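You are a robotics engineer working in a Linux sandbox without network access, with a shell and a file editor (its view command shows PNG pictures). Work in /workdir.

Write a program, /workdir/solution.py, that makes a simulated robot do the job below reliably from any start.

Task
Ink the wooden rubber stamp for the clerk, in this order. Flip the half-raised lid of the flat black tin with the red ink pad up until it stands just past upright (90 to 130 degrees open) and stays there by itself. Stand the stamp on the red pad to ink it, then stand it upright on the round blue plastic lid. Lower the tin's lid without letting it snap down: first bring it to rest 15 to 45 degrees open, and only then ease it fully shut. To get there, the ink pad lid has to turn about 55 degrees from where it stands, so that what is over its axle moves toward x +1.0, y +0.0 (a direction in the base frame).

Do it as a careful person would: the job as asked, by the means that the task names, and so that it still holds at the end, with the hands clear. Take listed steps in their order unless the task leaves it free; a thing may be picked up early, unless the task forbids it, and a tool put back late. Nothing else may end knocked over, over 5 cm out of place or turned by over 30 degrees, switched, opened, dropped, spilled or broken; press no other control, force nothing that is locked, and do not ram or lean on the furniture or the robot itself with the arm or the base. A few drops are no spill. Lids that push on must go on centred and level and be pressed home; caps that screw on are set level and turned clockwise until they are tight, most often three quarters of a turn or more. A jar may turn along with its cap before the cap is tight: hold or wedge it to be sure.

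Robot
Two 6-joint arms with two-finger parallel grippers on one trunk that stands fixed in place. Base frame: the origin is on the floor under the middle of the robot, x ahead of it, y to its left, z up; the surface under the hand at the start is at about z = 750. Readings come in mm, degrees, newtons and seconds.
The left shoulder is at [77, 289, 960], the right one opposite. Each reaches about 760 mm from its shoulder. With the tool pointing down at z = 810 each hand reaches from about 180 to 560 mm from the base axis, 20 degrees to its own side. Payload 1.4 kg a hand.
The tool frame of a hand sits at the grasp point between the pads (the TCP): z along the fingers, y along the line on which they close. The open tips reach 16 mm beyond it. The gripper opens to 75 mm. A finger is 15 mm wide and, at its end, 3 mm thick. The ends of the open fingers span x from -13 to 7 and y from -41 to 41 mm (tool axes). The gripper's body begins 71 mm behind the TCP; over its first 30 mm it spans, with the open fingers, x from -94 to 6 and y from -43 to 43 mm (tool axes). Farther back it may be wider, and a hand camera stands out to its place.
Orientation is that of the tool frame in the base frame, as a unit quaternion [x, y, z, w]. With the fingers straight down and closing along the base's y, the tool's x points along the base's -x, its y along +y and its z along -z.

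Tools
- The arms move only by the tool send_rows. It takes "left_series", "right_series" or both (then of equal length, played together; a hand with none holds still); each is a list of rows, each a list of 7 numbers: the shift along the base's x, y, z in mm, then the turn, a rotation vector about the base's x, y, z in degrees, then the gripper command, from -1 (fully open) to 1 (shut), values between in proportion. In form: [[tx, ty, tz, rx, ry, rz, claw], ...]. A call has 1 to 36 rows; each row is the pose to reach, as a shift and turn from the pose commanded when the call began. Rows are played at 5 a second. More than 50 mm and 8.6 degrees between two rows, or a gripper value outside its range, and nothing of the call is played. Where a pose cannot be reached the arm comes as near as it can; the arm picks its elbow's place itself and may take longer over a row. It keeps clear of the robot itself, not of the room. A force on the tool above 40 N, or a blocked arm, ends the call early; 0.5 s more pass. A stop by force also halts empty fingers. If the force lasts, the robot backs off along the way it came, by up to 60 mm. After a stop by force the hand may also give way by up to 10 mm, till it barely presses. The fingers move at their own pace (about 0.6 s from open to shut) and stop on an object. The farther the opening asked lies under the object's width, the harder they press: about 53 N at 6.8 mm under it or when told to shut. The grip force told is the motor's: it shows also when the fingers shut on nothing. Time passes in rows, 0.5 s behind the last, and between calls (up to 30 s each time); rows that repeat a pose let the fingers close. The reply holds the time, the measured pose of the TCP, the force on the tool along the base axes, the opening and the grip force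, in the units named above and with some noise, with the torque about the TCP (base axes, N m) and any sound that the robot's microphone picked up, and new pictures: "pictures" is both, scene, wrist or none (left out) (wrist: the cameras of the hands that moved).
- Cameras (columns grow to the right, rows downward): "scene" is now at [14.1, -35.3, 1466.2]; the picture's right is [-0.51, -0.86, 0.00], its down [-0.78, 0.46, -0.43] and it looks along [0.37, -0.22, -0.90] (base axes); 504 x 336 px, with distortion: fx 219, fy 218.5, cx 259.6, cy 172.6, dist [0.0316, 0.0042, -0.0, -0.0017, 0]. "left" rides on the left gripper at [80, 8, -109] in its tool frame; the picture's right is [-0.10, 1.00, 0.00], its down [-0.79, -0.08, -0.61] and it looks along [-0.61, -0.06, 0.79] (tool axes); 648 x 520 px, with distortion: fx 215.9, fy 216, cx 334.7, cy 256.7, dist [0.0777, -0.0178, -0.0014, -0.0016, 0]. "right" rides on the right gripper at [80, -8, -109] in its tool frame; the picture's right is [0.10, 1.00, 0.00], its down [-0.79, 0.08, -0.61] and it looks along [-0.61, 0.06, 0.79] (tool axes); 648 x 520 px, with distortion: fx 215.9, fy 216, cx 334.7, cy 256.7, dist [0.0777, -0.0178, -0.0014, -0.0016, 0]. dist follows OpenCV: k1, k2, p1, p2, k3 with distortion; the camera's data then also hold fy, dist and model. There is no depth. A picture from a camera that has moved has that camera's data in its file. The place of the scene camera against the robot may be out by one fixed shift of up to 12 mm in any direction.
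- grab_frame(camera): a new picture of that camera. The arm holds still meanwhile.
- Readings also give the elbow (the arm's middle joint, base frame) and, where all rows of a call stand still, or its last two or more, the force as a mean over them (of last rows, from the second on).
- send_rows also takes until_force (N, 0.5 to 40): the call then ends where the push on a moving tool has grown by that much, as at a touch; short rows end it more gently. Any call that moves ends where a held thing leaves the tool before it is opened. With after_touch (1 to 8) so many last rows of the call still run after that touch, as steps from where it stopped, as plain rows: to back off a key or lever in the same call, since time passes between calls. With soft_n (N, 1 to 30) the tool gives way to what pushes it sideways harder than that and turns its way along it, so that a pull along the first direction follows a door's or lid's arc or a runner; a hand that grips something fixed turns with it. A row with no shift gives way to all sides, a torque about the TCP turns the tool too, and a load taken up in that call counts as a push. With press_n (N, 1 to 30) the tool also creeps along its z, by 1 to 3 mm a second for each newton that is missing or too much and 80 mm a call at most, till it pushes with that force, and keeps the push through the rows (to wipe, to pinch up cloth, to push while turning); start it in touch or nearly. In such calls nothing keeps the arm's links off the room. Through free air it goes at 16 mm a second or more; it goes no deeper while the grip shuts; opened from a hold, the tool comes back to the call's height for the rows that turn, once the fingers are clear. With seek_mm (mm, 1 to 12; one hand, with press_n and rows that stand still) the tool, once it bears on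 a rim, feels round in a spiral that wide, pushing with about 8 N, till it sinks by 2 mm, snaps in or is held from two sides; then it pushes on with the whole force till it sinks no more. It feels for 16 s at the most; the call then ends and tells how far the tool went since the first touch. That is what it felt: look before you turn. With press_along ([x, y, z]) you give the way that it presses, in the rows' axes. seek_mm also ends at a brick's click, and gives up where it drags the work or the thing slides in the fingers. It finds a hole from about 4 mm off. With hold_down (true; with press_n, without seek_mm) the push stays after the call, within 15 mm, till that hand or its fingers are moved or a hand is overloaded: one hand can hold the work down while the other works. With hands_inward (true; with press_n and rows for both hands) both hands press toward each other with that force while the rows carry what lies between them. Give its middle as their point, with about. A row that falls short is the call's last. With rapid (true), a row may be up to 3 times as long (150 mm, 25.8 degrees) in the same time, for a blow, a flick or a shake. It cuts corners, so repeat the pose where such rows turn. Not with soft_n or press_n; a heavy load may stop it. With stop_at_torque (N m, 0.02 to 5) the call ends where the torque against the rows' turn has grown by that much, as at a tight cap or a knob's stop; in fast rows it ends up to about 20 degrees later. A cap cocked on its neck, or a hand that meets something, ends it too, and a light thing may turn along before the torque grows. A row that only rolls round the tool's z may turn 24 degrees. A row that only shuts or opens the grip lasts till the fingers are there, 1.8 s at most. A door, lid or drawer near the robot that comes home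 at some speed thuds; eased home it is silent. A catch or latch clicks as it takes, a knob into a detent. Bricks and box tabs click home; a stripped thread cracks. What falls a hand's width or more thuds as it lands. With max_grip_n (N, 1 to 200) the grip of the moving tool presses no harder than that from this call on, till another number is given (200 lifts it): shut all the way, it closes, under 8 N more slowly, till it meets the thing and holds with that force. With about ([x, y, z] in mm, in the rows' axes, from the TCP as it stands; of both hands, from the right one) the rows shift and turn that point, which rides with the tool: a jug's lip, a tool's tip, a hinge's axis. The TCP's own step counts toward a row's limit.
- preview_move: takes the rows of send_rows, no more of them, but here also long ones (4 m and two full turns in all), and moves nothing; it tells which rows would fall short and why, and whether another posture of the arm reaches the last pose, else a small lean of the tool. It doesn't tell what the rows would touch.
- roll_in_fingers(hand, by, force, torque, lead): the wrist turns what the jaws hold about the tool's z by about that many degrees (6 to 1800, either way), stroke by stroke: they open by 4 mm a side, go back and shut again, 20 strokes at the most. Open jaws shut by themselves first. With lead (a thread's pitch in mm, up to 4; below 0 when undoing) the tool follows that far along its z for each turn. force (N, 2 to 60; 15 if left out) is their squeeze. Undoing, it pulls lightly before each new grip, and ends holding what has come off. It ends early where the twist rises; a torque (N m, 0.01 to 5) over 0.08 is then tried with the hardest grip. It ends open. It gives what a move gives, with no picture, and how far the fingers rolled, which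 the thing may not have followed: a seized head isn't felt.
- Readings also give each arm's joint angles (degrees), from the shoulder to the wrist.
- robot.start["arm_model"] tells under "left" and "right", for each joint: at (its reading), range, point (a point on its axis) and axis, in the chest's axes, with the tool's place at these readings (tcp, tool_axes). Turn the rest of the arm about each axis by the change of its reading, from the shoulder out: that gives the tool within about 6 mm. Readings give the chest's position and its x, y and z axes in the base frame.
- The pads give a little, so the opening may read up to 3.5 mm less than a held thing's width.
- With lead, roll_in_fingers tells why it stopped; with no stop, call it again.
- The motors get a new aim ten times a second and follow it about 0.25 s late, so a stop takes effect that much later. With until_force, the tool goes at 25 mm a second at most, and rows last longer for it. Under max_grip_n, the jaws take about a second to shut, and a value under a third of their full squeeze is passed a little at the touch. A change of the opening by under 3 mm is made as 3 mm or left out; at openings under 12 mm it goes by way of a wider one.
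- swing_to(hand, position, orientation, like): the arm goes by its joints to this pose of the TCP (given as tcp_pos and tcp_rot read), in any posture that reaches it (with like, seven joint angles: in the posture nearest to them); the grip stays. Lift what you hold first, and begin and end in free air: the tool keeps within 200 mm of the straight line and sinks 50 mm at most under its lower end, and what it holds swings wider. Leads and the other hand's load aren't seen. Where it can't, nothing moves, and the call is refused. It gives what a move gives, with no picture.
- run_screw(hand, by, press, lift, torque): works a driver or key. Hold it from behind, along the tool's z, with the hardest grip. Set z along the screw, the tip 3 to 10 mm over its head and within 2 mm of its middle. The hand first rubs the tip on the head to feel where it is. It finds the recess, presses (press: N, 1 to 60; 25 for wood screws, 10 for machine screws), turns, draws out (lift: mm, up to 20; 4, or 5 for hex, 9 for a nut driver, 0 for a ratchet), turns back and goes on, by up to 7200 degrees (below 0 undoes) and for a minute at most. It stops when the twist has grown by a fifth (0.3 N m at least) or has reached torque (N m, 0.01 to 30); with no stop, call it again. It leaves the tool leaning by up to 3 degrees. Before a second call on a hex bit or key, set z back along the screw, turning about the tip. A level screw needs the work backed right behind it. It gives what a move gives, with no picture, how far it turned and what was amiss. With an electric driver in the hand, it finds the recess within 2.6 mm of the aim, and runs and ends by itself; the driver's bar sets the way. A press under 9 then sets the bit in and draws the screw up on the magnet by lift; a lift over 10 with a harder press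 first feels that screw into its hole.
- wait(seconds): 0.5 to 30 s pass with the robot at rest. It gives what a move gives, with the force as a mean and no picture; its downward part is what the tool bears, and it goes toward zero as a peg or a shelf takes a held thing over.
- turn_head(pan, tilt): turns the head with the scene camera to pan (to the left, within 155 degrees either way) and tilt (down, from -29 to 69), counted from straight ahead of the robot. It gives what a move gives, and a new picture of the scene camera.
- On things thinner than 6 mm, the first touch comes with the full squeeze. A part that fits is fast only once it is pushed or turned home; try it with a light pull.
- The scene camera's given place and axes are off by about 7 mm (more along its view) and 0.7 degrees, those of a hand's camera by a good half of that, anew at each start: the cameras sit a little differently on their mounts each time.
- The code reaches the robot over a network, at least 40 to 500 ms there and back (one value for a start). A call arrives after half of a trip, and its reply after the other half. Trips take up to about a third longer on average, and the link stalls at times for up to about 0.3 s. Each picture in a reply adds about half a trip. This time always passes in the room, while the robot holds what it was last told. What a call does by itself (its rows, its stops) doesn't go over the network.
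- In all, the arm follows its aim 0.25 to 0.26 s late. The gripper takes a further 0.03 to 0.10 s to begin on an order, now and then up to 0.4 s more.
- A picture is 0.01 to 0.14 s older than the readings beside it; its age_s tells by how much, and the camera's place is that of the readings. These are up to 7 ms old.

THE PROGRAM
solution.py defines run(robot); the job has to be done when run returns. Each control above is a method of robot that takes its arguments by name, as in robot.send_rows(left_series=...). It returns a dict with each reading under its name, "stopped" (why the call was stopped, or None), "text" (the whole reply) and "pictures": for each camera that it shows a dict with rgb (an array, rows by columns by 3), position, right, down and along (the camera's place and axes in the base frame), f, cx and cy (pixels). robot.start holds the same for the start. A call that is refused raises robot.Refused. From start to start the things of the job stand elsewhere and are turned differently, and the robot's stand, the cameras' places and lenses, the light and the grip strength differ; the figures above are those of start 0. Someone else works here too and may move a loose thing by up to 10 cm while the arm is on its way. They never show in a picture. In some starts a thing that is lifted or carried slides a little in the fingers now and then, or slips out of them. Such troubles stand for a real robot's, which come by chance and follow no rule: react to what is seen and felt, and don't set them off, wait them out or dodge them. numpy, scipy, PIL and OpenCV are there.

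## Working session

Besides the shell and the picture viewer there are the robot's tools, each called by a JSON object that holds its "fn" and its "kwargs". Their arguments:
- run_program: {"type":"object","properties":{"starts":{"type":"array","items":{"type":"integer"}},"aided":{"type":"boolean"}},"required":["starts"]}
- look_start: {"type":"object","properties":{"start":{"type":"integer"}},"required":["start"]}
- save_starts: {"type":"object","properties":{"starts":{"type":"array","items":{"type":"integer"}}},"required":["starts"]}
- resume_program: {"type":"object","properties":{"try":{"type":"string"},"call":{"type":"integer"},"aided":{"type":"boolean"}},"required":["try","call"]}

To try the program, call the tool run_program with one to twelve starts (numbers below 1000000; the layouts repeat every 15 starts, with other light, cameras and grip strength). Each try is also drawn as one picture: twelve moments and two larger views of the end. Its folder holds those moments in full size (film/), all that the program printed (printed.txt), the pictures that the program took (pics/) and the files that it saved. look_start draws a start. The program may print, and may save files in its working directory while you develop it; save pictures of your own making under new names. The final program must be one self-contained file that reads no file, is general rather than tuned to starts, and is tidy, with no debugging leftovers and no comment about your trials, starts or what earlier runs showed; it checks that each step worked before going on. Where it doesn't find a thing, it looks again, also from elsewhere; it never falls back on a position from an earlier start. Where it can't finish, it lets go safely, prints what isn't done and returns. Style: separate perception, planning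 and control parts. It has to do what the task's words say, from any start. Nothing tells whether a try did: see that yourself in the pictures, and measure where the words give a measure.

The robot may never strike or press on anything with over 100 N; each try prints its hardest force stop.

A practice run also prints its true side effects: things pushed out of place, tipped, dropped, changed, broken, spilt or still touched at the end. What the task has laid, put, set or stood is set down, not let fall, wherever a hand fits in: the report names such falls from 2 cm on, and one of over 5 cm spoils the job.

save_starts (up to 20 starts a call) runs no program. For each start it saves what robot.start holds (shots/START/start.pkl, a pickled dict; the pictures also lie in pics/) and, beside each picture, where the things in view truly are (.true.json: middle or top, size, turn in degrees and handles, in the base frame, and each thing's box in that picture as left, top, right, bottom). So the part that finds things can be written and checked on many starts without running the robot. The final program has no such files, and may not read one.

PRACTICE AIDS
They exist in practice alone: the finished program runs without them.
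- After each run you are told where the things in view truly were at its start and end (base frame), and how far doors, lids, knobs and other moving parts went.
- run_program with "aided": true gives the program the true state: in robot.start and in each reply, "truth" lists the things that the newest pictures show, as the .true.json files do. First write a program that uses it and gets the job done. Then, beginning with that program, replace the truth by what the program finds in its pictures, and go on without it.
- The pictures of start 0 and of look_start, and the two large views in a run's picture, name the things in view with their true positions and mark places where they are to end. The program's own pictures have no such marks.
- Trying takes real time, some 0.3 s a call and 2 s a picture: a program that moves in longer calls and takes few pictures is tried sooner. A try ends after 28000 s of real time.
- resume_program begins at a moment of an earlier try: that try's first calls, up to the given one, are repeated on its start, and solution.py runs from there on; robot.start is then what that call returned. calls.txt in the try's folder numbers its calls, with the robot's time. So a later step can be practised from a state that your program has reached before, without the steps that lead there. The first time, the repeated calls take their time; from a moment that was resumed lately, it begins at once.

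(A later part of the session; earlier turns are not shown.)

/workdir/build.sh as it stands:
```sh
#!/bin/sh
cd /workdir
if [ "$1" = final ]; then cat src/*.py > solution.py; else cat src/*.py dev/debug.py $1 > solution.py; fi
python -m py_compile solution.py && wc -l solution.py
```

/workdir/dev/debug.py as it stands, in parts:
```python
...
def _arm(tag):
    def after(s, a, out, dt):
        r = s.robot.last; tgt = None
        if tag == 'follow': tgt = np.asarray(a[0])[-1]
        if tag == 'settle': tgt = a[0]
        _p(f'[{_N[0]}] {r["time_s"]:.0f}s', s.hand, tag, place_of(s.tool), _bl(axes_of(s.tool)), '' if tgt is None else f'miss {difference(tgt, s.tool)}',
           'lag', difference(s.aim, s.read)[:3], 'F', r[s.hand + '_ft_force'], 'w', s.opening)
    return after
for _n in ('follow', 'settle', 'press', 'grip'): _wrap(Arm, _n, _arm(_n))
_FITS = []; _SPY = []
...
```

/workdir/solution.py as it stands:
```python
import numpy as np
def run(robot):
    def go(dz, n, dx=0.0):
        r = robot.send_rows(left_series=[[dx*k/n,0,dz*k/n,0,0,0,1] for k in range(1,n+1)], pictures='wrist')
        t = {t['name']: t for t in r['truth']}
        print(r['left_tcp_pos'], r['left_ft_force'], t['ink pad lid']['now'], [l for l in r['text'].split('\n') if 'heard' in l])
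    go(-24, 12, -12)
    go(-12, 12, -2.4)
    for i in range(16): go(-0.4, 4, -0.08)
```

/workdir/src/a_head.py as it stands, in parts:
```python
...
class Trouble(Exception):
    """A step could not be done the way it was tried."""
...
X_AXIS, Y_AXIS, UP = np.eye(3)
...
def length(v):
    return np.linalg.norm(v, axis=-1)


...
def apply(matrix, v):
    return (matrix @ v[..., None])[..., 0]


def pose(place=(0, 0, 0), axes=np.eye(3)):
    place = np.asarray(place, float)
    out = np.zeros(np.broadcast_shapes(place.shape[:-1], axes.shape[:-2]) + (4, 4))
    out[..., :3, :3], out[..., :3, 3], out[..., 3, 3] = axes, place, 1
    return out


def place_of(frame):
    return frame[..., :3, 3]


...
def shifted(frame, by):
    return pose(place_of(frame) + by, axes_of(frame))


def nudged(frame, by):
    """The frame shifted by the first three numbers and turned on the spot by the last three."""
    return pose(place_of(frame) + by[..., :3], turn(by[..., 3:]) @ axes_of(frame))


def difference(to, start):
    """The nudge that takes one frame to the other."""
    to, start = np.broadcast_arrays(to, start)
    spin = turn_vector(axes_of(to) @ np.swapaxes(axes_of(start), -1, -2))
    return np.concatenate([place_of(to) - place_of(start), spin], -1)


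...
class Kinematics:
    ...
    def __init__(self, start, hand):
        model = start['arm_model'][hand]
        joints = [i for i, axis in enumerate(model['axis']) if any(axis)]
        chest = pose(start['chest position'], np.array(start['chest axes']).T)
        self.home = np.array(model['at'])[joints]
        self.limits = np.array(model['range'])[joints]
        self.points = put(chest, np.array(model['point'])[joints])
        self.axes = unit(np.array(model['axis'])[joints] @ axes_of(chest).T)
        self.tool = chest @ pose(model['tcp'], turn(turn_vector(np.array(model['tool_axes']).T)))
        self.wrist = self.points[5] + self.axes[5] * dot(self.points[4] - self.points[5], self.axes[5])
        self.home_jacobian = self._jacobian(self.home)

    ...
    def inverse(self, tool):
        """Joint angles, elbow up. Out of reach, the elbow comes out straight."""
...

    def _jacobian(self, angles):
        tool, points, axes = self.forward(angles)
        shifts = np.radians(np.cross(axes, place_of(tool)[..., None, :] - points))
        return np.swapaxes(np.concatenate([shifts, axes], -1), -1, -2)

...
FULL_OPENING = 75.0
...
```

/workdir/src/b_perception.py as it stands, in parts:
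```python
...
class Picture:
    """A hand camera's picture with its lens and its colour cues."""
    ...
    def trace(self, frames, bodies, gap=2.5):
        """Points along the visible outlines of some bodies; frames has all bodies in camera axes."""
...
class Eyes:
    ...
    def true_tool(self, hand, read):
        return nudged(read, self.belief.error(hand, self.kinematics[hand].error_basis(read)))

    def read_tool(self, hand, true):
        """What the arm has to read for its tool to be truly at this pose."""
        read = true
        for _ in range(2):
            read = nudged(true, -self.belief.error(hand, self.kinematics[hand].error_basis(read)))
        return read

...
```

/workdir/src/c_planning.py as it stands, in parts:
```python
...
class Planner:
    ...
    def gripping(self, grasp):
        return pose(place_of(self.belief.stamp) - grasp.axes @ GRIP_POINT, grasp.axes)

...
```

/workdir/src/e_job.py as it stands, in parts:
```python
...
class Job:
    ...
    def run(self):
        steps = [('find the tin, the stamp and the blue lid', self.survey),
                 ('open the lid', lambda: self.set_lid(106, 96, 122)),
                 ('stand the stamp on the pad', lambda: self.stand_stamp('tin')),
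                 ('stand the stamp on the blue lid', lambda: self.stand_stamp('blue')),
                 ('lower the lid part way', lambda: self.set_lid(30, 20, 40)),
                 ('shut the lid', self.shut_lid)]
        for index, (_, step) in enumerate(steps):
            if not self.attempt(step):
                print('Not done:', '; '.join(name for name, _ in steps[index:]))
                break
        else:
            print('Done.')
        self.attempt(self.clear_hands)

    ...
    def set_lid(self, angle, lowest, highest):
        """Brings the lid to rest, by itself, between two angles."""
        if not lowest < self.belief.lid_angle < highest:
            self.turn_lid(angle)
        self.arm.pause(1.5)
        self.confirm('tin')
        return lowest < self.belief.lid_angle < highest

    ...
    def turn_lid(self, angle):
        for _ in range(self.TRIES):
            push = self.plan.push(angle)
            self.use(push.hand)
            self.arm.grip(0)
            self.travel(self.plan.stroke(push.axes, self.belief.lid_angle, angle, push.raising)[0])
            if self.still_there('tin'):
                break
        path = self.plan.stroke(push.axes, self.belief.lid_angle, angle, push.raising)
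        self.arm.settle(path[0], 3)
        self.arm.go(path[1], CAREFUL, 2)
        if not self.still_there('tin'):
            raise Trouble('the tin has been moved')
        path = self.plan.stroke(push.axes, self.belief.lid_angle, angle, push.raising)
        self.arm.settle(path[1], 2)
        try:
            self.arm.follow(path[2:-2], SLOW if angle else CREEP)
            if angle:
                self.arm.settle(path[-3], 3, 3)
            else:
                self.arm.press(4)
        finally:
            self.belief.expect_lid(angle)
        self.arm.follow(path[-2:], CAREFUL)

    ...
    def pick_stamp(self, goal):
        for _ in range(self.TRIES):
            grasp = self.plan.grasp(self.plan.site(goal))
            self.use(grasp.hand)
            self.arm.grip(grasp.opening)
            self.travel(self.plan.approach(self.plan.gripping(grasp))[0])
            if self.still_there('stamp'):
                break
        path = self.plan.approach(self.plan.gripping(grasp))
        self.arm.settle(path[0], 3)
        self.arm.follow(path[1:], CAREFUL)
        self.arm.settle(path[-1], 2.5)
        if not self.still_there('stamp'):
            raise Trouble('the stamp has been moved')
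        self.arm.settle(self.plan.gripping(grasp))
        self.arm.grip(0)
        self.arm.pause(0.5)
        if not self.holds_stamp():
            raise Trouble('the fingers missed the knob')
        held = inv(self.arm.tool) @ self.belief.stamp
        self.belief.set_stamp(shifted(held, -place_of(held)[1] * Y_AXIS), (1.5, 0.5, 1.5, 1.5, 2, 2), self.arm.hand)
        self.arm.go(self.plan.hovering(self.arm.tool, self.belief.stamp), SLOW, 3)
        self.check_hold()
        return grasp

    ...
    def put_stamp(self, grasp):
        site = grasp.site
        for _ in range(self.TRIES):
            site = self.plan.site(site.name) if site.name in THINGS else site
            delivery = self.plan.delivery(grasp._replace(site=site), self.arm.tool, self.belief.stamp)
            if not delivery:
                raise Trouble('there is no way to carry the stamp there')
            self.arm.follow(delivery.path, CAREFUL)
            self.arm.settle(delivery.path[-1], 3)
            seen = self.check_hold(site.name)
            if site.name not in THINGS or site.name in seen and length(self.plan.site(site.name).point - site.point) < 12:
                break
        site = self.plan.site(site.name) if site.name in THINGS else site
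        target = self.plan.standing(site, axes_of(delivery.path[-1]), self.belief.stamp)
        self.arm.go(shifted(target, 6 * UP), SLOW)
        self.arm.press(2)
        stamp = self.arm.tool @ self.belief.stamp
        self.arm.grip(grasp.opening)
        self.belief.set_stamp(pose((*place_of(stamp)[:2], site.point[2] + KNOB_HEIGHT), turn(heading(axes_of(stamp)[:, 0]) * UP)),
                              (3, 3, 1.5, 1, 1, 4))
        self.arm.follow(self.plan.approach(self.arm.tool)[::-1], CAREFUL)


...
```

{"fn": "resume_program", "kwargs": {"try": "005_start0", "call": 108, "aided": true}}

```text
start 0: the program ran to its end; ended at 206 s after 18 calls; force stops 0; side effects: ink pad lid is still touched; picture: runs/007_start0/film.png
truly, at the start (base frame, mm): ink pad lid middle [441.0, 50.0, 796.0], turned to 54.9 degrees (shut 0.0, open 180.0); rubber stamp middle [574.0, -168.0, 789.0], turned -83.0 degrees; ink pad middle [420.0, 50.0, 757.0], turned -90.0 degrees; tub lid middle [350.0, -150.0, 755.0], turned -90.0 degrees; stiff large envelope middle [522.0, 300.0, 820.0], turned -82.0 degrees; stiff large envelope middle [524.0, 300.0, 821.0], turned -82.0 degrees; stiff large envelope middle [523.0, 305.0, 824.0], turned -82.0 degrees; large envelope middle [523.0, 307.0, 826.0], its own corners [[355.0, 384.0, 826.0], [389.0, 178.0, 826.0], [691.0, 229.0, 826.0], [656.0, 435.0, 826.0]], 100% lying open; stiff large envelope middle [521.0, 306.0, 823.0], turned -82.0 degrees; stiff large envelope middle [520.0, 304.0, 819.0], turned -82.0 degrees; stiff large envelope middle [521.0, 302.0, 817.0], turned -82.0 degrees; stiff large envelope middle [521.0, 302.0, 816.0], turned -82.0 degrees; large envelope middle [529.0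, 305.0, 827.0], its own corners [[361.0, 383.0, 829.0], [396.0, 177.0, 827.0], [697.0, 227.0, 829.0], [663.0, 433.0, 826.0]], 100% lying open; stiff large envelope middle [521.0, 306.0, 815.0], turned -82.0 degrees; stiff large envelope middle [521.0, 306.0, 813.0], turned -82.0 degrees; stiff large envelope middle [517.0, 313.0, 809.0], turned -82.0 degrees
truly, at the end (base frame, mm): ink pad lid middle [425.0, 49.0, 769.0], turned to -0.0 degrees (shut 0.0, open 180.0); rubber stamp middle [349.0, -152.0, 800.0], turned -88.0 degrees; ink pad middle [425.0, 49.0, 757.0], turned -90.0 degrees; tub lid middle [350.0, -150.0, 755.0], turned -90.0 degrees; desk drawer middle [431.0, -33.0, 613.0], slid to 21.0 (shut 0.0, open 320.0); pen cap middle [666.0, -43.0, 756.0], turned -4.0 degrees; stiff large envelope middle [522.0, 300.0, 820.0], turned -82.0 degrees; stiff large envelope middle [524.0, 300.0, 821.0], turned -82.0 degrees; stiff large envelope middle [521.0, 302.0, 816.0], turned -82.0 degrees; stiff large envelope middle [521.0, 302.0, 817.0], turned -82.0 degrees; stiff large envelope middle [520.0, 304.0, 819.0], turned -82.0 degrees; stiff large envelope middle [521.0, 306.0, 813.0], turned -82.0 degrees; stiff large envelope middle [514.0, 310.0, 797.0], turned -84.0 degrees; stiff large envelope middle [513.0, 310.0, 796.0], turned -84.0 degrees; stiff large envelope middle [521.0, 306.0, 815.0], turned -82.0 degrees; stiff large envelope middle [514.0, 311.0, 793.0], turned -83.0 degrees
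truly, parts that move: ink pad lid turns from 0 (shut) to 180 (open) degrees: 54.9 at the start, -0 to 54.9 on the way, -0 at the end; desk drawer slides from 0 (shut) to 320 (open) mm: 21 at the start, 21 to 21 on the way, 21 at the end
[416.4, 44.4, 803.7] [0.8, -0.2, 1.3] 15.4 []
[414.4, 44.3, 792.4] [0.0, 0.8, 0.9] 2.9 []
[414.2, 44.4, 791.9] [0.9, 1.5, 2.2] 2.2 []
[414.0, 44.4, 791.8] [0.8, 0.6, 1.7] 2.1 []
[414.0, 44.2, 791.4] [-0.4, 0.2, 1.7] 1.6 []
[413.9, 44.3, 791.1] [0.9, 0.1, 0.8] 1.5 []
[413.8, 44.3, 791.0] [0.6, 0.8, 2.2] 1.3 []
[413.6, 43.9, 790.6] [-1.0, 0.0, 1.6] 0.9 []
[413.6, 43.8, 790.7] [-0.3, 0.8, 1.4] 0.8 []
[413.6, 43.9, 790.4] [0.7, 0.2, 1.7] 0.5 []
[413.8, 43.5, 789.5] [-1.0, 0.5, 3.5] -0.0 []
[413.7, 43.5, 789.6] [2.1, -0.8, 2.8] -0.0 []
[413.6, 43.3, 789.5] [1.9, -0.2, 2.7] -0.0 []
[413.6, 43.3, 789.5] [2.1, 0.5, 3.3] -0.0 []
[413.7, 43.4, 789.4] [1.4, -0.9, 4.2] -0.0 []
[413.6, 43.2, 789.4] [1.6, -0.7, 3.1] -0.0 []
[413.6, 43.2, 789.4] [2.6, -0.3, 4.1] -0.0 []
[413.5, 43.2, 789.4] [1.2, 0.2, 4.0] -0.0 []
```

```bash
cd /workdir && sed -i 's/_jacobian(self, angles)/jacobian(self, angles)/; s/self\._jacobian(/self.jacobian(/g' src/a_head.py && cat > src/d_control.py <<'EOF'
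# ======================================================================================
# Control
# ======================================================================================

# Paces: mm and degrees per row.
BRISK, CAREFUL, SLOW = (28.0, 6.0), (13.0, 4.0), (3.5, 1.5)


def read_pose(reading, hand):
    return pose(reading[hand + '_tcp_pos'], Rotation.from_quat(reading[hand + '_tcp_rot']).as_matrix())


class Arm:
    """Moves one hand.

    Each soft joint trails its command by its sag and, against the way it turns, by its friction.
    Both are added to the command, and learnt from where the moves end."""

    MOST_ROWS = 36

    def __init__(self, robot, hand, eyes):
        self.robot, self.hand, self.eyes = robot, hand, eyes
        self.kinematics = eyes.kinematics[hand]
        self._note(robot.start)
        self.aim, self.claw = self.read, self._claw(self.opening)
        self.friction = np.array([0.15, 0.6, 0.3, 0.3, 0.15, 0.15])
        self.sag, self.way = np.zeros(6), np.zeros(6)

    @property
    def tool(self):
        """Where the tool truly is."""
        return self.eyes.true_tool(self.hand, self.read)

    def follow(self, path, pace):
        """Goes through poses, starting and ending gently."""
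        reads = np.concatenate([[self.read], self.eyes.read_tool(self.hand, np.asarray(path))])
        steps = difference(reads[1:], reads[:-1])
        passed = np.r_[0, np.cumsum(np.maximum(length(steps[:, :3]) / pace[0], length(steps[:, 3:]) / pace[1]) + 1e-6)]
        speeds = np.r_[0.3, 0.7, np.ones(int(passed[-1])), 0.6, 0.3, 0.1]
        marks = np.interp(np.cumsum(speeds) / speeds.sum() * passed[-1], passed, np.arange(len(passed)))
        leg = np.minimum(marks.astype(int), len(steps) - 1)
        self._play(self._aims(nudged(reads[leg], (marks - leg)[:, None] * steps[leg])))
        miss = np.clip(self.kinematics.inverse(reads[-1]) - self.kinematics.inverse(self.read), -0.6, 0.6)
        self.sag = np.clip(self.sag + 0.4 * miss, -2.5, 2.5)
        self.friction = np.clip(self.friction + 0.3 * miss * self.way, 0, 1.5)

    def settle(self, target, within=2.0, rounds=5):
        """Goes on correcting until the tool is at the target."""
        for _ in range(rounds):
            miss = difference(target, self.tool)
            if length(miss[:3]) < within and length(miss[3:]) < 0.7 * within:
                return
            self.follow([target], SLOW)
        if length(place_of(target) - place_of(self.tool)) > within + 6:
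            raise Trouble('the hand is held back')

    def go(self, target, pace, within=2.0):
        self.follow([target], pace)
        self.settle(target, within)

    def touch_down(self, expected, per_row):
        """Creeps straight down until something bears the tool, about as far down as expected."""
        start, sunk, stride = self.read, [0.0], 2.5
        rows = np.linspace(0, stride, int(np.ceil(stride / per_row)) + 1)[1:, None]
        while True:
            sent = stride * (len(sunk) - 1)
            self._play(self._aims(shifted(start, -(sent + rows) * UP), shifted(start, -sent * UP)))
            sunk.append((place_of(start) - place_of(self.read))[2])
            behind = sent + stride - sunk[-1]
            if len(sunk) > 2 and sunk[-1] - sunk[-3] < 0.6 * stride and (sunk[-1] > expected - 2.5 or behind > 14):
                return
            if sunk[-1] > expected + 14 or behind > 25:
                raise Trouble('nothing firm was felt under the hand')

    def grip(self, opening):
        """Sets the fingers, with the arm slack so that it neither pushes nor drifts."""
        self.claw, self.way = self._claw(opening), np.zeros(6)
        self._play(self._aims(np.array([self.read] * 3)))

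    def pause(self, seconds):
        self._note(self.robot.wait(seconds=seconds))

    def picture(self):
        return Picture(self.robot.grab_frame(camera=self.hand)['pictures'][self.hand], self.hand, self.opening)

    @staticmethod
    def _claw(opening):
        return float(np.clip(1 - 2 * opening / FULL_OPENING, -1, 1))

    def _note(self, reading):
        self.read, self.opening = read_pose(reading, self.hand), reading[self.hand + '_grip_width']

    def _aims(self, reads, start=None):
        """The commands that take the reading through these poses."""
        angles = self.kinematics.inverse(np.concatenate([[self.read if start is None else start], reads]))
        leads = []
        for step in np.diff(angles, axis=0):
            self.way = np.clip(self.way + step / 0.12, -1, 1)
            leads.append(self.sag + self.friction * self.way)
        return nudged(reads, apply(self.kinematics.jacobian(angles[1:]), np.array(leads)))

    def _play(self, aims):
        for part in np.array_split(aims, -(-len(aims) // self.MOST_ROWS)):
            rows = np.c_[difference(part, self.aim), np.full(len(part), self.claw)]
            try:
                reply = self.robot.send_rows(**{self.hand + '_series': rows.tolist()}, pictures='none')
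            except self.robot.Refused as refusal:
                raise Trouble(f'a move was refused: {refusal}') from refusal
            self._note(reply)
            self.aim = part[-1]
            if reply['stopped']:
                self.aim = self._aims(self.read[None])[0]
                raise Trouble(f"a move was stopped: {reply['stopped']}")


EOF
python - <<'EOF'
p='/workdir/src/e_job.py'; s=open(p).read()
s=s.replace('''            self.arm.follow(path[2:-2], SLOW if angle else CREEP)
            if angle:
                self.arm.settle(path[-3], 3, 3)
            else:
                self.arm.press(4)
''','''            if angle:
                self.arm.follow(path[2:-2], SLOW)
            else:
                heights = place_of(path)[:, 2] - place_of(path[-3])[2]
                self.arm.follow(path[2:-2][heights[2:-2] > 7], SLOW)
                self.arm.touch_down(place_of(self.arm.tool)[2] - place_of(path[-3])[2], 0.1)
''')
s=s.replace('''        self.arm.go(shifted(target, 6 * UP), SLOW)
        self.arm.press(2)
''','''        self.arm.go(shifted(target, 6 * UP), SLOW)
        self.arm.touch_down(place_of(self.arm.tool)[2] - place_of(target)[2], 0.7)
''')
s=s.replace("self.set_lid(30, 20, 40)","self.set_lid(31, 18.5, 41.5)")
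s=s.replace("        self.arm.settle(self.plan.gripping(grasp))\n","        self.arm.settle(self.plan.gripping(grasp), 2)\n")
open(p,'w').write(s)
p='/workdir/dev/debug.py'; s=open(p).read()
s=s.replace("('follow', 'settle', 'press', 'grip')","('follow', 'touch_down', 'grip')")
s=s.replace("""'lag', difference(s.aim, s.read)[:3], 'F', r[s.hand + '_ft_force'], 'w', s.opening)""","""'fr', (s.friction * 100).astype(int)[1:4], 'sag', (s.sag * 100).astype(int)[1:4], 'Fz', r[s.hand + '_ft_force'][2], 'w', s.opening)""")
s=s.replace("f'miss {difference(tgt, s.tool)}'","f'miss {difference(tgt, s.tool)[:3]}'")
open(p,'w').write(s)
EOF
./build.sh
```

```text
1450 solution.py
```

{"fn": "run_program", "kwargs": {"starts": [5,4,14], "aided": true}}

```text
start 5: the program ran to its end; ended at 195 s after 107 calls; force stops 0; side effects: none; picture: runs/008_start5/film.png
truly, at the start (base frame, mm): ink pad lid middle [541.0, 150.0, 796.0], turned to 54.9 degrees (shut 0.0, open 180.0); rubber stamp middle [611.0, 83.0, 789.0], turned 110.0 degrees; ink pad middle [520.0, 150.0, 757.0], turned -90.0 degrees; tub lid middle [450.0, -50.0, 755.0], turned -90.0 degrees; stiff large envelope middle [622.0, 400.0, 820.0], turned -82.0 degrees; stiff large envelope middle [624.0, 400.0, 821.0], turned -82.0 degrees; stiff large envelope middle [620.0, 404.0, 819.0], turned -82.0 degrees; stiff large envelope middle [621.0, 406.0, 823.0], turned -82.0 degrees; stiff large envelope middle [623.0, 405.0, 824.0], turned -82.0 degrees; large envelope middle [623.0, 407.0, 826.0], its own corners [[455.0, 484.0, 826.0], [489.0, 278.0, 826.0], [791.0, 329.0, 826.0], [756.0, 535.0, 826.0]], 100% lying open; stiff large envelope middle [621.0, 402.0, 817.0], turned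 -82.0 degrees; stiff large envelope middle [621.0, 402.0, 816.0], turned -82.0 degrees; stiff large envelope middle [621.0, 406.0, 815.0], turned -82.0 degrees; stiff large envelope middle [621.0, 406.0, 813.0], turned -82.0 degrees; large envelope middle [629.0, 405.0, 827.0], its own corners [[461.0, 483.0, 829.0], [496.0, 277.0, 827.0], [797.0, 327.0, 829.0], [763.0, 533.0, 826.0]], 100% lying open; stiff large envelope middle [617.0, 413.0, 809.0], turned -82.0 degrees
truly, at the end (base frame, mm): ink pad lid middle [623.0, 207.0, 790.0], turned to 122.1 degrees (shut 0.0, open 180.0); rubber stamp middle [448.0, -49.0, 800.0], turned 55.0 degrees; ink pad middle [561.0, 216.0, 757.0], turned -98.0 degrees; tub lid middle [450.0, -50.0, 755.0], turned -90.0 degrees; large envelope middle [482.0, -592.0, 750.0], its own corners [[372.0, -741.0, 750.0], [581.0, -749.0, 750.0], [592.0, -443.0, 750.0], [383.0, -436.0, 750.0]], 100% lying open; large envelope middle [490.0, -592.0, 752.0], its own corners [[385.0, -745.0, 752.0], [594.0, -745.0, 752.0], [594.0, -439.0, 752.0], [385.0, -439.0, 752.0]], 100% lying open; large envelope middle [486.0, -596.0, 751.0], its own corners [[389.0, -754.0, 751.0], [598.0, -743.0, 751.0], [582.0, -438.0, 751.0], [374.0, -449.0, 751.0]], 100% lying open; large envelope middle [494.0, -596.0, 753.0], its own corners [[378.0, -740.0, 753.0], [586.0, -757.0, 753.0], [610.0, -452.0, 753.0], [402.0, -435.0, 753.0]], 100% lying open; stiff large envelope middle [621.0, 406.0, 823.0], turned -82.0 degrees; large envelope middle [623.0, 407.0, 826.0], its own corners [[455.0, 484.0, 826.0], [489.0, 278.0, 826.0], [791.0, 329.0, 826.0], [756.0, 535.0, 826.0]], 100% lying open; stiff large envelope middle [620.0, 404.0, 819.0], turned -82.0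 degrees; stiff large envelope middle [623.0, 405.0, 824.0], turned -82.0 degrees; stiff large envelope middle [622.0, 400.0, 820.0], turned -82.0 degrees; stiff large envelope middle [624.0, 400.0, 821.0], turned -82.0 degrees; stiff large envelope middle [621.0, 402.0, 817.0], turned -82.0 degrees; stiff large envelope middle [621.0, 402.0, 816.0], turned -82.0 degrees
truly, parts that move: ink pad lid turns from 0 (shut) to 180 (open) degrees: 54.9 at the start, 53.9 to 122.6 on the way, 122.1 at the end; desk drawer slides from 0 (shut) to 320 (open) mm: 21 at the start, 21 to 21 on the way, 21 at the end
Trouble: the tin has been moved
Trouble: the tin is out of sight
Trouble: the tin is out of sight
Trouble: the tin is out of sight
Trouble: the tin is out of sight
Trouble: the tin is out of sight
Trouble: the tin is out of sight
Not done: lower the lid part way; shut the lid

start 4: the program ran to its end; ended at 218 s after 105 calls; force stops 0; side effects: none; picture: runs/008_start4/film.png
truly, at the start (base frame, mm): ink pad lid middle [541.0, 50.0, 796.0], turned to 54.9 degrees (shut 0.0, open 180.0); rubber stamp middle [625.0, -200.0, 789.0], turned -24.0 degrees; ink pad middle [520.0, 50.0, 757.0], turned -90.0 degrees; tub lid middle [450.0, -150.0, 755.0], turned -90.0 degrees; stiff large envelope middle [622.0, 300.0, 820.0], turned -82.0 degrees; stiff large envelope middle [620.0, 304.0, 819.0], turned -82.0 degrees; stiff large envelope middle [624.0, 300.0, 821.0], turned -82.0 degrees; stiff large envelope middle [621.0, 306.0, 823.0], turned -82.0 degrees; stiff large envelope middle [623.0, 305.0, 824.0], turned -82.0 degrees; large envelope middle [623.0, 307.0, 826.0], its own corners [[455.0, 384.0, 826.0], [489.0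, 178.0, 826.0], [791.0, 229.0, 826.0], [756.0, 435.0, 826.0]], 100% lying open; stiff large envelope middle [621.0, 302.0, 817.0], turned -82.0 degrees; stiff large envelope middle [621.0, 302.0, 816.0], turned -82.0 degrees; stiff large envelope middle [621.0, 306.0, 815.0], turned -82.0 degrees; stiff large envelope middle [621.0, 306.0, 813.0], turned -82.0 degrees; large envelope middle [629.0, 305.0, 827.0], its own corners [[461.0, 383.0, 829.0], [496.0, 177.0, 827.0], [797.0, 227.0, 829.0], [763.0, 433.0, 826.0]], 100% lying open; stiff large envelope middle [617.0, 313.0, 809.0], turned -82.0 degrees
truly, at the end (base frame, mm): ink pad lid middle [520.0, 50.0, 769.0], turned to -0.0 degrees (shut 0.0, open 180.0); rubber stamp middle [450.0, -151.0, 800.0], turned 81.0 degrees; ink pad middle [520.0, 50.0, 757.0], turned -90.0 degrees; tub lid middle [450.0, -150.0, 755.0], turned -90.0 degrees; large envelope middle [623.0, 307.0, 826.0], its own corners [[455.0, 384.0, 826.0], [489.0, 178.0, 826.0], [791.0, 229.0, 826.0], [756.0, 435.0, 826.0]], 100% lying open; stiff large envelope middle [621.0, 306.0, 823.0], turned -82.0 degrees; stiff large envelope middle [623.0, 305.0, 824.0], turned -82.0 degrees; stiff large envelope middle [620.0, 304.0, 819.0], turned -82.0 degrees; stiff large envelope middle [617.0, 313.0, 809.0], turned -82.0 degrees; stiff large envelope middle [616.0, 314.0, 808.0], turned -82.0 degrees; stiff large envelope middle [618.0, 314.0, 811.0], turned -82.0 degrees; stiff large envelope middle [616.0, 314.0, 807.0], turned -82.0 degrees; stiff large envelope middle [622.0, 300.0, 820.0], turned -82.0 degrees; stiff large envelope middle [621.0, 302.0, 817.0], turned -82.0 degrees; stiff large envelope middle [621.0, 306.0, 815.0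], turned -82.0 degrees; stiff large envelope middle [621.0, 302.0, 816.0], turned -82.0 degrees
truly, parts that move: ink pad lid turns from 0 (shut) to 180 (open) degrees: 54.9 at the start, -0 to 106.7 on the way, -0 at the end; desk drawer slides from 0 (shut) to 320 (open) mm: 21 at the start, 21 to 21 on the way, 21 at the end
Done.

start 14: the program ran to its end; ended at 231 s after 101 calls; force stops 0; side effects: none; picture: runs/008_start14/film.png
truly, at the start (base frame, mm): ink pad lid middle [541.0, 150.0, 796.0], turned to 54.9 degrees (shut 0.0, open 180.0); rubber stamp middle [673.0, 4.0, 789.0], turned -83.0 degrees; ink pad middle [520.0, 150.0, 757.0], turned -90.0 degrees; tub lid middle [450.0, -50.0, 755.0], turned -90.0 degrees; stiff large envelope middle [622.0, 400.0, 820.0], turned -82.0 degrees; stiff large envelope middle [624.0, 400.0, 821.0], turned -82.0 degrees; stiff large envelope middle [620.0, 404.0, 819.0], turned -82.0 degrees; stiff large envelope middle [621.0, 402.0, 817.0], turned -82.0 degrees; stiff large envelope middle [621.0, 406.0, 823.0], turned -82.0 degrees; stiff large envelope middle [623.0, 405.0, 824.0], turned -82.0 degrees; stiff large envelope middle [621.0, 402.0, 816.0], turned -82.0 degrees; large envelope middle [623.0, 407.0, 826.0], its own corners [[455.0, 484.0, 826.0], [489.0, 278.0, 826.0], [791.0, 329.0, 826.0], [756.0, 535.0, 826.0]], 100% lying open; stiff large envelope middle [621.0, 406.0, 815.0], turned -82.0 degrees; stiff large envelope middle [621.0, 406.0, 813.0], turned -82.0 degrees; large envelope middle [629.0, 405.0, 827.0], its own corners [[461.0, 483.0, 829.0], [496.0, 277.0, 827.0], [797.0, 327.0, 829.0], [763.0, 533.0, 826.0]], 100% lying open; stiff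 large envelope middle [617.0, 413.0, 809.0], turned -82.0 degrees
truly, at the end (base frame, mm): ink pad lid middle [521.0, 150.0, 769.0], turned to -0.0 degrees (shut 0.0, open 180.0); rubber stamp middle [448.0, -51.0, 800.0], turned -111.0 degrees; ink pad middle [521.0, 150.0, 757.0], turned -90.0 degrees; tub lid middle [450.0, -50.0, 755.0], turned -90.0 degrees; stiff large envelope middle [621.0, 406.0, 823.0], turned -82.0 degrees; large envelope middle [623.0, 407.0, 826.0], its own corners [[455.0, 484.0, 826.0], [489.0, 278.0, 826.0], [791.0, 329.0, 826.0], [756.0, 535.0, 826.0]], 100% lying open; stiff large envelope middle [620.0, 404.0, 819.0], turned -82.0 degrees; stiff large envelope middle [623.0, 405.0, 824.0], turned -82.0 degrees; stiff large envelope middle [622.0, 400.0, 820.0], turned -82.0 degrees; stiff large envelope middle [624.0, 400.0, 821.0], turned -82.0 degrees; stiff large envelope middle [621.0, 402.0, 817.0], turned -82.0 degrees; stiff large envelope middle [621.0, 402.0, 816.0], turned -82.0 degrees; stiff large envelope middle [621.0, 406.0, 815.0], turned -82.0 degrees; stiff large envelope middle [617.0, 413.0, 809.0], turned -82.0 degrees; stiff large envelope middle [616.0, 414.0, 808.0], turned -82.0 degrees; stiff large envelope middle [621.0, 406.0, 813.0], turned -82.0 degrees
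truly, parts that move: ink pad lid turns from 0 (shut) to 180 (open) degrees: 54.9 at the start, -0 to 106.5 on the way, -0 at the end; desk drawer slides from 0 (shut) to 320 (open) mm: 21 at the start, 21 to 21 on the way, 21 at the end
Done.
```

```bash
cd /workdir && cat > dev/tr.sh <<'EOF'
#!/bin/sh
sed -e "s/'ink pad l'/lid/; s/'rubber st'/st/; s/'ink pad'/tin/; s/'tub lid'/blue/; s/\.0\([],)]\)/\1/g; s/  */ /g; s/'//g" runs/$1/trace.txt | cut -c1-215
EOF
chmod +x dev/tr.sh; grep -h '!!' runs/008*/trace.txt; dev/tr.sh 008_start5 | grep -v grip | head -110
```

```text
[0] SEE left 0.9s [blue, tin] [0.96/158/4, 1.00/100/1, 0.97/78/1, -] tab 746.6 tin [514.7 136.2 -4.9 48.6] +-0.9 blue [426.9 -58.6] stamp None [ 0. 0. 746.6] yaw 0 tilt 0.0 
[0] SEE right 0.6s [blue] [0.83/145/1, 0.88/21/3X, 0.97/65/4, -] tab 747.2 tin [519.7 145.5 -2.7 48.5] +-0.9 blue [439.2 -52.2] stamp None [ 0. 0. 747.2] yaw 0 tilt 0.0 
[1] 4s left follow [249.2 339.5 997.6] b0 l0 miss [ 0.8 0.7 -0.3] fr [48 23 31] sag [14 -8 1] Fz 1.6 w 75.0
[2] 7s right follow [436.8 -31.2 905.4] b35 l15 miss [0.5 0.8 0.5] fr [64 40 25] sag [ 5 -14 5] Fz -1.2 w 75.0
[3] SEE right 0.5s [blue, stamp, tin] [1.00/108/5, 0.99/160/0, 0.81/63/1] tab 748.4 tin [521.3 148.8 -2.4 55.2] +-0.7 blue [441.8 -49.2] stamp None [610.9 78.3 811.3] yaw 110 tilt 0.0 
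 TRUE {lid: 54.9, st: ([611, 83, 789], 110, 0), tin: ([520, 150, 757], -90, 0), blue: ([450, -50, 755], -90, 0)}
[4] 12s right follow [ 250. -339.3 999.1] b0 l0 miss [-0. -0.5 -0.6] fr [54 38 27] sag [ 18 -17 8] Fz 1.9 w 75.0
[5] 16s left follow [470.1 165.6 906.7] b-18 l15 miss [ 1.4 -0.5 0.4] fr [52 31 33] sag [ 19 -18 -1] Fz -0.1 w 75.0
[6] SEE left 0.2s [blue, stamp, tin] [0.99/239/4, 0.98/126/1, 0.97/60/2] tab 748.7 tin [517.5 149.2 -1.9 55.4] +-0.4 blue [441. -49.1] stamp None [606.3 79. 811.4] yaw 110 tilt 0.0 
 TRUE {lid: 54.9, st: ([611, 83, 789], 110, 0), tin: ([520, 150, 757], -90, 0), blue: ([450, -50, 755], -90, 0)}
PUSH 0.1s (106,) left b0 l45
[8] 21s left follow [463.6 150.8 854. ] b-2 l45 miss [-0.3 0.2 2.2] fr [67 43 41] sag [ 0 -3 -12] Fz -1.2 w 0.0
[9] SEE left 0.2s [blue, stamp, tin] [1.00/297/4, 0.97/111/1, 0.81/39/0] tab 749.5 tin [518.7 148.6 -1.9 55.2] +-0.3 blue [441.5 -49.2] stamp None [607.2 78.1 812.7] yaw 110 tilt 0.0 
 TRUE {lid: 54.9, st: ([611, 83, 789], 110, 0), tin: ([520, 150, 757], -90, 0), blue: ([450, -50, 755], -90, 0)}
[10] 23s left follow [463.2 150.6 855.3] b-2 l45 miss [ 1.1 -0.2 1.4] fr [71 42 31] sag [ -5 -1 -25] Fz -2.8 w 0.0
[11] 25s left follow [478.9 149.5 811.6] b-2 l45 miss [0.4 0.4 0.1] fr [70 39 39] sag [ -6 2 -34] Fz 1.1 w 0.0
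[12] SEE left 0.5s [blue, stamp, tin] [0.07/22/1X, 0.96/89/5, 0.67/28/0, 0.87/202/0] tab 749.7 tin [582.3 210.8 -9.1 54.2] +-0.5 blue [441.5 -49.1] stamp None [607.2 78.5 812.8] yaw 111 tilt 0.1 
 TRUE {lid: 53.9, st: ([611, 83, 789], 110, 0), tin: ([583, 213, 757], -98, 0), blue: ([450, -50, 755], -90, 0)}
>> Trouble: the tin has been moved
PUSH 0.1s (106,) left b0 l45
[14] 30s left follow [527.4 220.7 855.7] b-9 l45 miss [ 0.1 -1.1 0.5] fr [67 52 57] sag [ -2 -15 -10] Fz -2.6 w 0.0
[15] SEE left 0.2s [stamp, tin] [0.97/307/2, -, 0.82/98/2] tab 749.8 tin [582.9 210.8 -9.3 54. ] +-0.3 blue [441.9 -48.9] stamp None [607.8 78.9 812.8] yaw 110 tilt 0.2 
 TRUE {lid: 53.9, st: ([611, 83, 789], 110, 0), tin: ([583, 213, 757], -98, 0), blue: ([450, -50, 755], -90, 0)}
[16] 33s left follow [545.1 217. 812.9] b-9 l45 miss [-2.4 0.4 -1.8] fr [66 44 50] sag [-3 -5 -2] Fz 2.2 w 0.0
[17] 34s left follow [540.3 217.2 809.3] b-9 l45 miss [2.4 0.2 1.9] fr [66 36 47] sag [ -3 -15 -9] Fz 1.8 w 0.0
[18] 36s left follow [544.4 217. 812.4] b-10 l45 miss [-1.7 0.4 -1.2] fr [66 31 42] sag [-4 -8 -1] Fz 0.0 w 0.0
[19] 38s left follow [543.6 217.3 811.7] b-9 l45 miss [-0.9 0.1 -0.6] fr [66 32 46] sag [-5 -6 3] Fz 1.3 w 0.0
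[20] SEE left 0.2s [stamp, tin] [0.98/319/1, -, 0.85/110/1] tab 749.8 tin [582.8 211. -9.3 54.2] +-0.4 blue [442.1 -48.8] stamp None [607.9 79.2 812.9] yaw 109 tilt 0.2 
 TRUE {lid: 53.9, st: ([611, 83, 789], 110, 0), tin: ([583, 213, 757], -98, 0), blue: ([450, -50, 755], -90, 0)}
[21] 40s left follow [543.7 217.5 811.7] b-9 l45 miss [-0.8 0.2 -0.4] fr [65 32 40] sag [-6 -6 15] Fz 0.5 w 0.0
[22] 46s left follow [624.3 203.8 822.4] b-10 l45 miss [ 1.3 0.2 -0. ] fr [70 37 34] sag [ 0 -13 6] Fz 0.5 w 0.0
[23] 49s left follow [589. 209.8 865. ] b-9 l45 miss [0.1 0.2 2.3] fr [81 43 30] sag [-14 -4 0] Fz -1.8 w 0.0
[25] SEE left 0.3s [stamp, tin] [0.96/458/2, -, 0.94/138/1] tab 749.6 tin [583.3 210.5 -9.3 103.7] +-0.8 blue [441.9 -48.8] stamp None [607.8 79.2 812.5] yaw 109 tilt 0.2 
 TRUE {lid: 105.7, st: ([611, 83, 789], 110, 0), tin: ([583, 213, 757], -98, 0), blue: ([450, -50, 755], -90, 0)}
GRASP 1.9s left b0 l40 56 tin
[27] 58s left follow [581.3 79.1 873.6] b0 l40 miss [0.3 0.1 2.8] fr [73 41 27] sag [-25 -7 4] Fz 1.0 w 56.4
[28] SEE left 0.2s [stamp, tin] [0.97/378/3, -, 0.68/116/1] tab 749.4 tin [583.4 210.5 -9.4 108. ] +-0.5 blue [441.9 -48.9] stamp None [608.1 79. 812.2] yaw 109 tilt 0.3 
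 TRUE {lid: 105.7, st: ([611, 83, 789], 110, 0), tin: ([583, 213, 757], -98, 0), blue: ([450, -50, 755], -90, 0)}
[29] 60s left follow [581.9 80. 876.7] b0 l40 miss [-0. -1. -0.6] fr [75 28 10] sag [-29 9 -18] Fz -1.5 w 56.4
[30] 63s left follow [604.6 79.7 812. ] b0 l40 miss [ 1.2 -0.7 -1.7] fr [83 27 28] sag [-19 12 -42] Fz 0.6 w 56.4
[31] SEE left 0.7s [stamp, tin] [0.82/351/10, -, 0.58/122/9X, 0.75/153/2] tab 749.3 tin [583.1 210.9 -9.6 107. ] +-0.4 blue [441.6 -48.7] stamp None [611. 80.4 810.9] yaw 108 tilt 0.1 
 TRUE {lid: 105.7, st: ([611, 83, 789], 110, 0), tin: ([583, 213, 757], -98, 0), blue: ([450, -50, 755], -90, 0)}
[32] 66s left follow [610.9 79.2 812.2] b-0 l41 miss [-2.2 1.1 -3.2] fr [93 25 10] sag [ -6 2 -18] Fz 1.9 w 56.4
[33] 68s left follow [610.3 80.7 810.2] b-0 l40 miss [-1.5 -0.3 -1.2] fr [95 26 20] sag [-3 1 -4] Fz 1.1 w 56.4
[36] 73s left follow [607.2 81.4 836.6] b-0 l40 miss [ 2.7 -1.1 6.7] fr [105 42 24] sag [-17 -20 0] Fz -2.4 w 27.2
[37] 76s left follow [610.1 80.4 844.1] b0 l40 miss [-0.2 -0.2 -0.9] fr [111 24 6] sag [-25 3 -24] Fz -3.2 w 27.2
[38] SEE left 0.2s [stamp, tin] [0.78/294/2, -, 0.74/139/1] tab 749.2 tin [582.9 210.9 -9.5 108.6] +-0.4 blue [441.4 -48.7] stamp left [612.6 80.4 844.9] yaw 109 tilt 2.4 [-3.3 -0.1 0.8]
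 TRUE {lid: 105.7, st: ([610, 84, 822], 110, 0), tin: ([583, 213, 757], -98, 0), blue: ([450, -50, 755], -90, 0)}
[39] 81s left follow [578.6 211.7 837.6] b-25 l42 miss [1.7 0.5 4.5] fr [98 28 6] sag [-42 -1 -23] Fz 0.6 w 27.2
[40] 82s left follow [579.6 212. 843.8] b-25 l43 miss [ 0.7 0.2 -1.7] fr [89 30 0] sag [-30 -3 -34] Fz -3.1 w 27.2
[41] SEE left 0.3s [stamp, tin] [0.97/359/4, 1.00/22/0X, 0.85/126/0] tab 749.1 tin [582.9 211.1 -9.5 104.6] +-1.1 blue [441.5 -48.6] stamp left [581.9 210.2 845.9] yaw 85 tilt 1.0 [-4. -0. 1.7]
 TRUE {lid: 105.7, st: ([578, 213, 823], 85, 2), tin: ([583, 213, 757], -98, 0), blue: ([450, -50, 755], -90, 0)}
[42] 85s left follow [578. 213.3 829.5] b-25 l43 miss [ 1.3 -0.4 1.6] fr [80 48 18] sag [-42 20 -58] Fz 3.0 w 27.2
[43] 87s left follow [576.4 213.6 827.7] b-25 l43 miss [ 2.9 -0.7 3.4] fr [82 32 16] sag [-44 -1 -55] Fz -2.1 w 27.2
[44] 89s left follow [581.1 212.8 832.9] b-25 l44 miss [-1.8 0. -1.8] fr [81 25 14] sag [-43 7 -51] Fz -2.2 w 27.2
[45] 91s left follow [578.8 211.8 831.4] b-25 l44 miss [ 0.5 1.1 -0.3] fr [76 14 20] sag [-35 -8 -32] Fz -2.7 w 27.2
[51] 99s left touch_down [581.5 211.4 823.9] b-25 l45 fr [76 14 20] sag [-35 -8 -32] Fz 2.9 w 27.2
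[53] 103s left follow [561.2 222.6 894.9] b-25 l45 miss [-3.4 0.6 -5.2] fr [68 25 29] sag [-24 6 -20] Fz -1.0 w 56.2
[55] SEE left 0.4s [blue, stamp, tin] [0.98/360/3, 0.93/41/0, 0.86/134/1] tab 749.0 tin [583.4 209. -9.6 104. ] +-1.1 blue [441. -50.2] stamp None [585.2 210.4 826.7] yaw 83 tilt 0.5 
 TRUE {lid: 105.8, st: ([585, 214, 803], 85, 0), tin: ([583, 212, 757], -98, 0), blue: ([450, -50, 755], -90, 0)}
GRASP 2.0s left b-10 l25 56 blue
[57] 111s left follow [567.3 213.9 893.8] b-10 l25 miss [ 0.3 -0.4 0. ] fr [77 43 43] sag [-11 -17 -1] Fz -1.0 w 56.2
[58] SEE left 0.2s [stamp, tin] [0.99/324/3, -, 0.98/121/2] tab 749.0 tin [584.1 208.5 -9.8 105.2] +-0.9 blue [441.3 -50.4] stamp None [584.9 210.4 827.1] yaw 83 tilt 1.0 
 TRUE {lid: 105.8, st: ([585, 214, 803], 85, 0), tin: ([583, 212, 757], -98, 0), blue: ([450, -50, 755], -90, 0)}
[59] 114s left follow [583.1 210.7 827.1] b-10 l25 miss [-0.9 0.2 -1.3] fr [83 40 35] sag [ -4 -21 8] Fz 2.0 w 56.2
[60] SEE left 0.2s [stamp, tin] [0.99/340/2, -, 0.93/151/0] tab 749.0 tin [584.3 208.4 -9.8 103.6] +-1.7 blue [441.4 -50.5] stamp None [584.9 210.4 827.2] yaw 83 tilt 1.1 
 TRUE {lid: 105.8, st: ([585, 214, 803], 85, 0), tin: ([583, 212, 757], -98, 0), blue: ([450, -50, 755], -90, 0)}
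[61] 117s left follow [581.9 210.7 825.9] b-10 l25 miss [0.3 0.2 0. ] fr [83 40 33] sag [ -4 -21 5] Fz 0.2 w 56.2
[64] 122s left follow [580.1 212.3 839.3] b-10 l24 miss [ 1.7 -0.7 3.5] fr [100 28 15] sag [-27 -4 -18] Fz -3.1 w 27.8
[65] 124s left follow [582.1 211.6 843.1] b-10 l25 miss [-0.4 0.1 -0.4] fr [101 33 18] sag [-29 2 -22] Fz -2.6 w 27.8
[66] SEE left 0.2s [stamp, tin] [0.98/323/2, -, 0.87/119/0] tab 749.1 tin [584.3 208.5 -9.8 104.1] +-0.9 blue [441.4 -50.5] stamp left [583.9 211. 843.5] yaw 83 tilt 2.2 [-2.9 -0.1 -0. ]
 TRUE {lid: 105.8, st: ([584, 215, 820], 85, 0), tin: ([583, 212, 757], -98, 0), blue: ([450, -50, 755], -90, 0)}
[67] 130s left follow [439.6 -48.2 840.1] b-40 l23 miss [-0.2 -0.5 2.3] fr [90 26 14] sag [-44 11 -28] Fz -1.0 w 27.8
[68] SEE left 0.1s [blue, stamp] [-, 0.95/139/3, 0.78/108/0] tab 749.1 tin [584.3 208.5 -9.8 104.1] +-0.9 blue [441.4 -50.4] stamp left [442.7 -50.6 838.6] yaw 53 tilt 1.1 [-3.7 -0.1 1. ]
 TRUE {lid: 105.8, st: ([450, -49, 815], 55, 3), tin: ([583, 212, 757], -98, 0), blue: ([450, -50, 755], -90, 0)}
[69] 133s left follow [438.9 -48.5 831.1] b-40 l23 miss [-0.4 0.6 -2.9] fr [89 44 32] sag [-43 35 -52] Fz 1.2 w 27.8
[70] 135s left follow [438.7 -48.1 828.9] b-40 l24 miss [-0.2 0.3 -0.7] fr [88 46 34] sag [-41 37 -53] Fz -0.9 w 27.8
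[74] 141s left touch_down [438.3 -48. 822.4] b-40 l24 fr [88 46 34] sag [-41 37 -53] Fz 2.2 w 27.8
[76] 145s left follow [429.4 -40.1 893.2] b-40 l24 miss [-1.7 0.9 -1.7] fr [84 45 45] sag [-36 39 -39] Fz -2.0 w 55.8
[78] SEE left 0.2s [blue, stamp, tin] [1.00/53/1, 0.93/131/1, 1.00/123/0] tab 749.2 tin [584.4 208.6 -9.7 106.1] +-1.9 blue [442. -50.3] stamp None [440.8 -50.5 822.8] yaw 53 tilt 0.3 
 TRUE {lid: 105.8, st: ([448, -49, 800], 55, 0), tin: ([583, 212, 757], -98, 0), blue: ([450, -50, 755], -90, 0)}
PUSH 0.0s (31,) left b0 l40
[80] 153s left follow [684.8 191.8 830.5] b-10 l40 miss [-0. -0.4 -0.3] fr [99 27 27] sag [-16 15 -15] Fz 1.6 w 0.0
[81] SEE left 0.3s [tin] [0.87/544/5, -, -] tab 749.1 tin [584.3 208.6 -9.6 106.7] +-0.3 blue [442. -50.3] stamp None [440.9 -50.5 822.8] yaw 53 tilt 0.2 
 TRUE {lid: 105.8, st: ([448, -49, 800], 55, 0), tin: ([583, 212, 757], -98, 0), blue: ([450, -50, 755], -90, 0)}
[82] 155s left follow [684.7 191.8 822.2] b-10 l39 miss [ 1.5 -0.3 3.1] fr [85 42 45] sag [-35 35 -39] Fz 1.2 w 0.0
[83] 157s left follow [686.5 192.2 825. ] b-10 l40 miss [-0.3 -0.7 0.3] fr [78 24 27] sag [-26 11 -15] Fz -1.6 w 0.0
[84] 159s left follow [690. 190.2 795.1] b-10 l41 miss [-3.8 1.3 -7.8] fr [96 22 9] sag [-2 8 8] Fz 2.2 w 0.0
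[85] 161s left follow [691.4 189.9 794.5] b-10 l42 miss [-5.2 1.6 -7.2] fr [111 21 27] sag [16 5 32] Fz 2.1 w 0.0
[86] 163s left follow [693.7 189.8 793.9] b-10 l42 miss [-7.6 1.7 -6.6] fr [107 19 45] sag [11 29 56] Fz 2.5 w 0.0
[87] 165s left follow [685.2 192.3 784.8] b-9 l40 miss [ 0.9 -0.8 2.5] fr [107 15 45] sag [ 4 25 56] Fz -0.2 w 0.0
[88] 167s left follow [683.2 192.2 785.1] b-9 l39 miss [ 3. -0.7 2.2] fr [106 15 27] sag [ 5 17 33] Fz -1.2 w 0.0
[89] 169s left follow [684.9 191.9 785.8] b-10 l40 miss [ 1.3 -0.4 1.5] fr [112 4 45] sag [-3 31 9] Fz -1.2 w 0.0
[90] SEE left 0.5s [] [0.09/51/4X, -, -, -] tab 749.1 tin [584.3 208.6 -9.6 106.7] +-0.3 blue [442. -50.3] stamp None [440.9 -50.5 822.8] yaw 53 tilt 0.2 
 TRUE {lid: 122.6, st: ([448, -49, 800], 55, 0), tin: ([561, 216, 757], -98, 0), blue: ([450, -50, 755], -90, 0)}
>> Trouble: the tin is out of sight
PUSH 0.0s (31,) left b0 l40
[92] 173s left follow [687.2 191.3 824.3] b-9 l40 miss [-1. 0.2 1. ] fr [95 22 57] sag [-25 55 -5] Fz 2.7 w 0.0
[93] SEE left 0.2s [] [0.05/31/6X, -, -, -] tab 749.1 tin [584.3 208.6 -9.6 106.7] +-0.3 blue [442. -50.3] stamp None [440.9 -50.5 822.8] yaw 53 tilt 0.2 
 TRUE {lid: 122.1, st: ([448, -49, 800], 55, 0), tin: ([561, 216, 757], -98, 0), blue: ([450, -50, 755], -90, 0)}
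>> Trouble: the tin is out of sight
PUSH 0.0s (31,) left b0 l40
[95] 177s left follow [686.2 191. 823.3] b-10 l40 miss [0. 0.5 2. ] fr [106 32 60] sag [-39 67 -10] Fz -1.4 w 0.0
[96] SEE left 0.2s [] [0.24/131/85X, -, -, -] tab 749.1 tin [584.3 208.6 -9.6 106.7] +-0.3 blue [442. -50.3] stamp None [440.9 -50.5 822.8] yaw 53 tilt 0.2 
 TRUE {lid: 122.1, st: ([448, -49, 800], 55, 0), tin: ([561, 216, 757], -98, 0), blue: ([450, -50, 755], -90, 0)}
>> Trouble: the tin is out of sight
PUSH 0.0s (31,) left b0 l40
[98] 180s left follow [685.6 192.3 825.9] b-9 l40 miss [ 0.6 -0.8 -0.6] fr [102 34 60] sag [-33 64 -18] Fz -1.7 w 0.0
[99] SEE left 0.2s [] [0.25/135/86X, -, -, -] tab 749.1 tin [584.3 208.6 -9.6 106.7] +-0.3 blue [442. -50.3] stamp None [440.9 -50.5 822.8] yaw 53 tilt 0.2 
 TRUE {lid: 122.1, st: ([448, -49, 800], 55, 0), tin: ([561, 216, 757], -98, 0), blue: ([450, -50, 755], -90, 0)}
```

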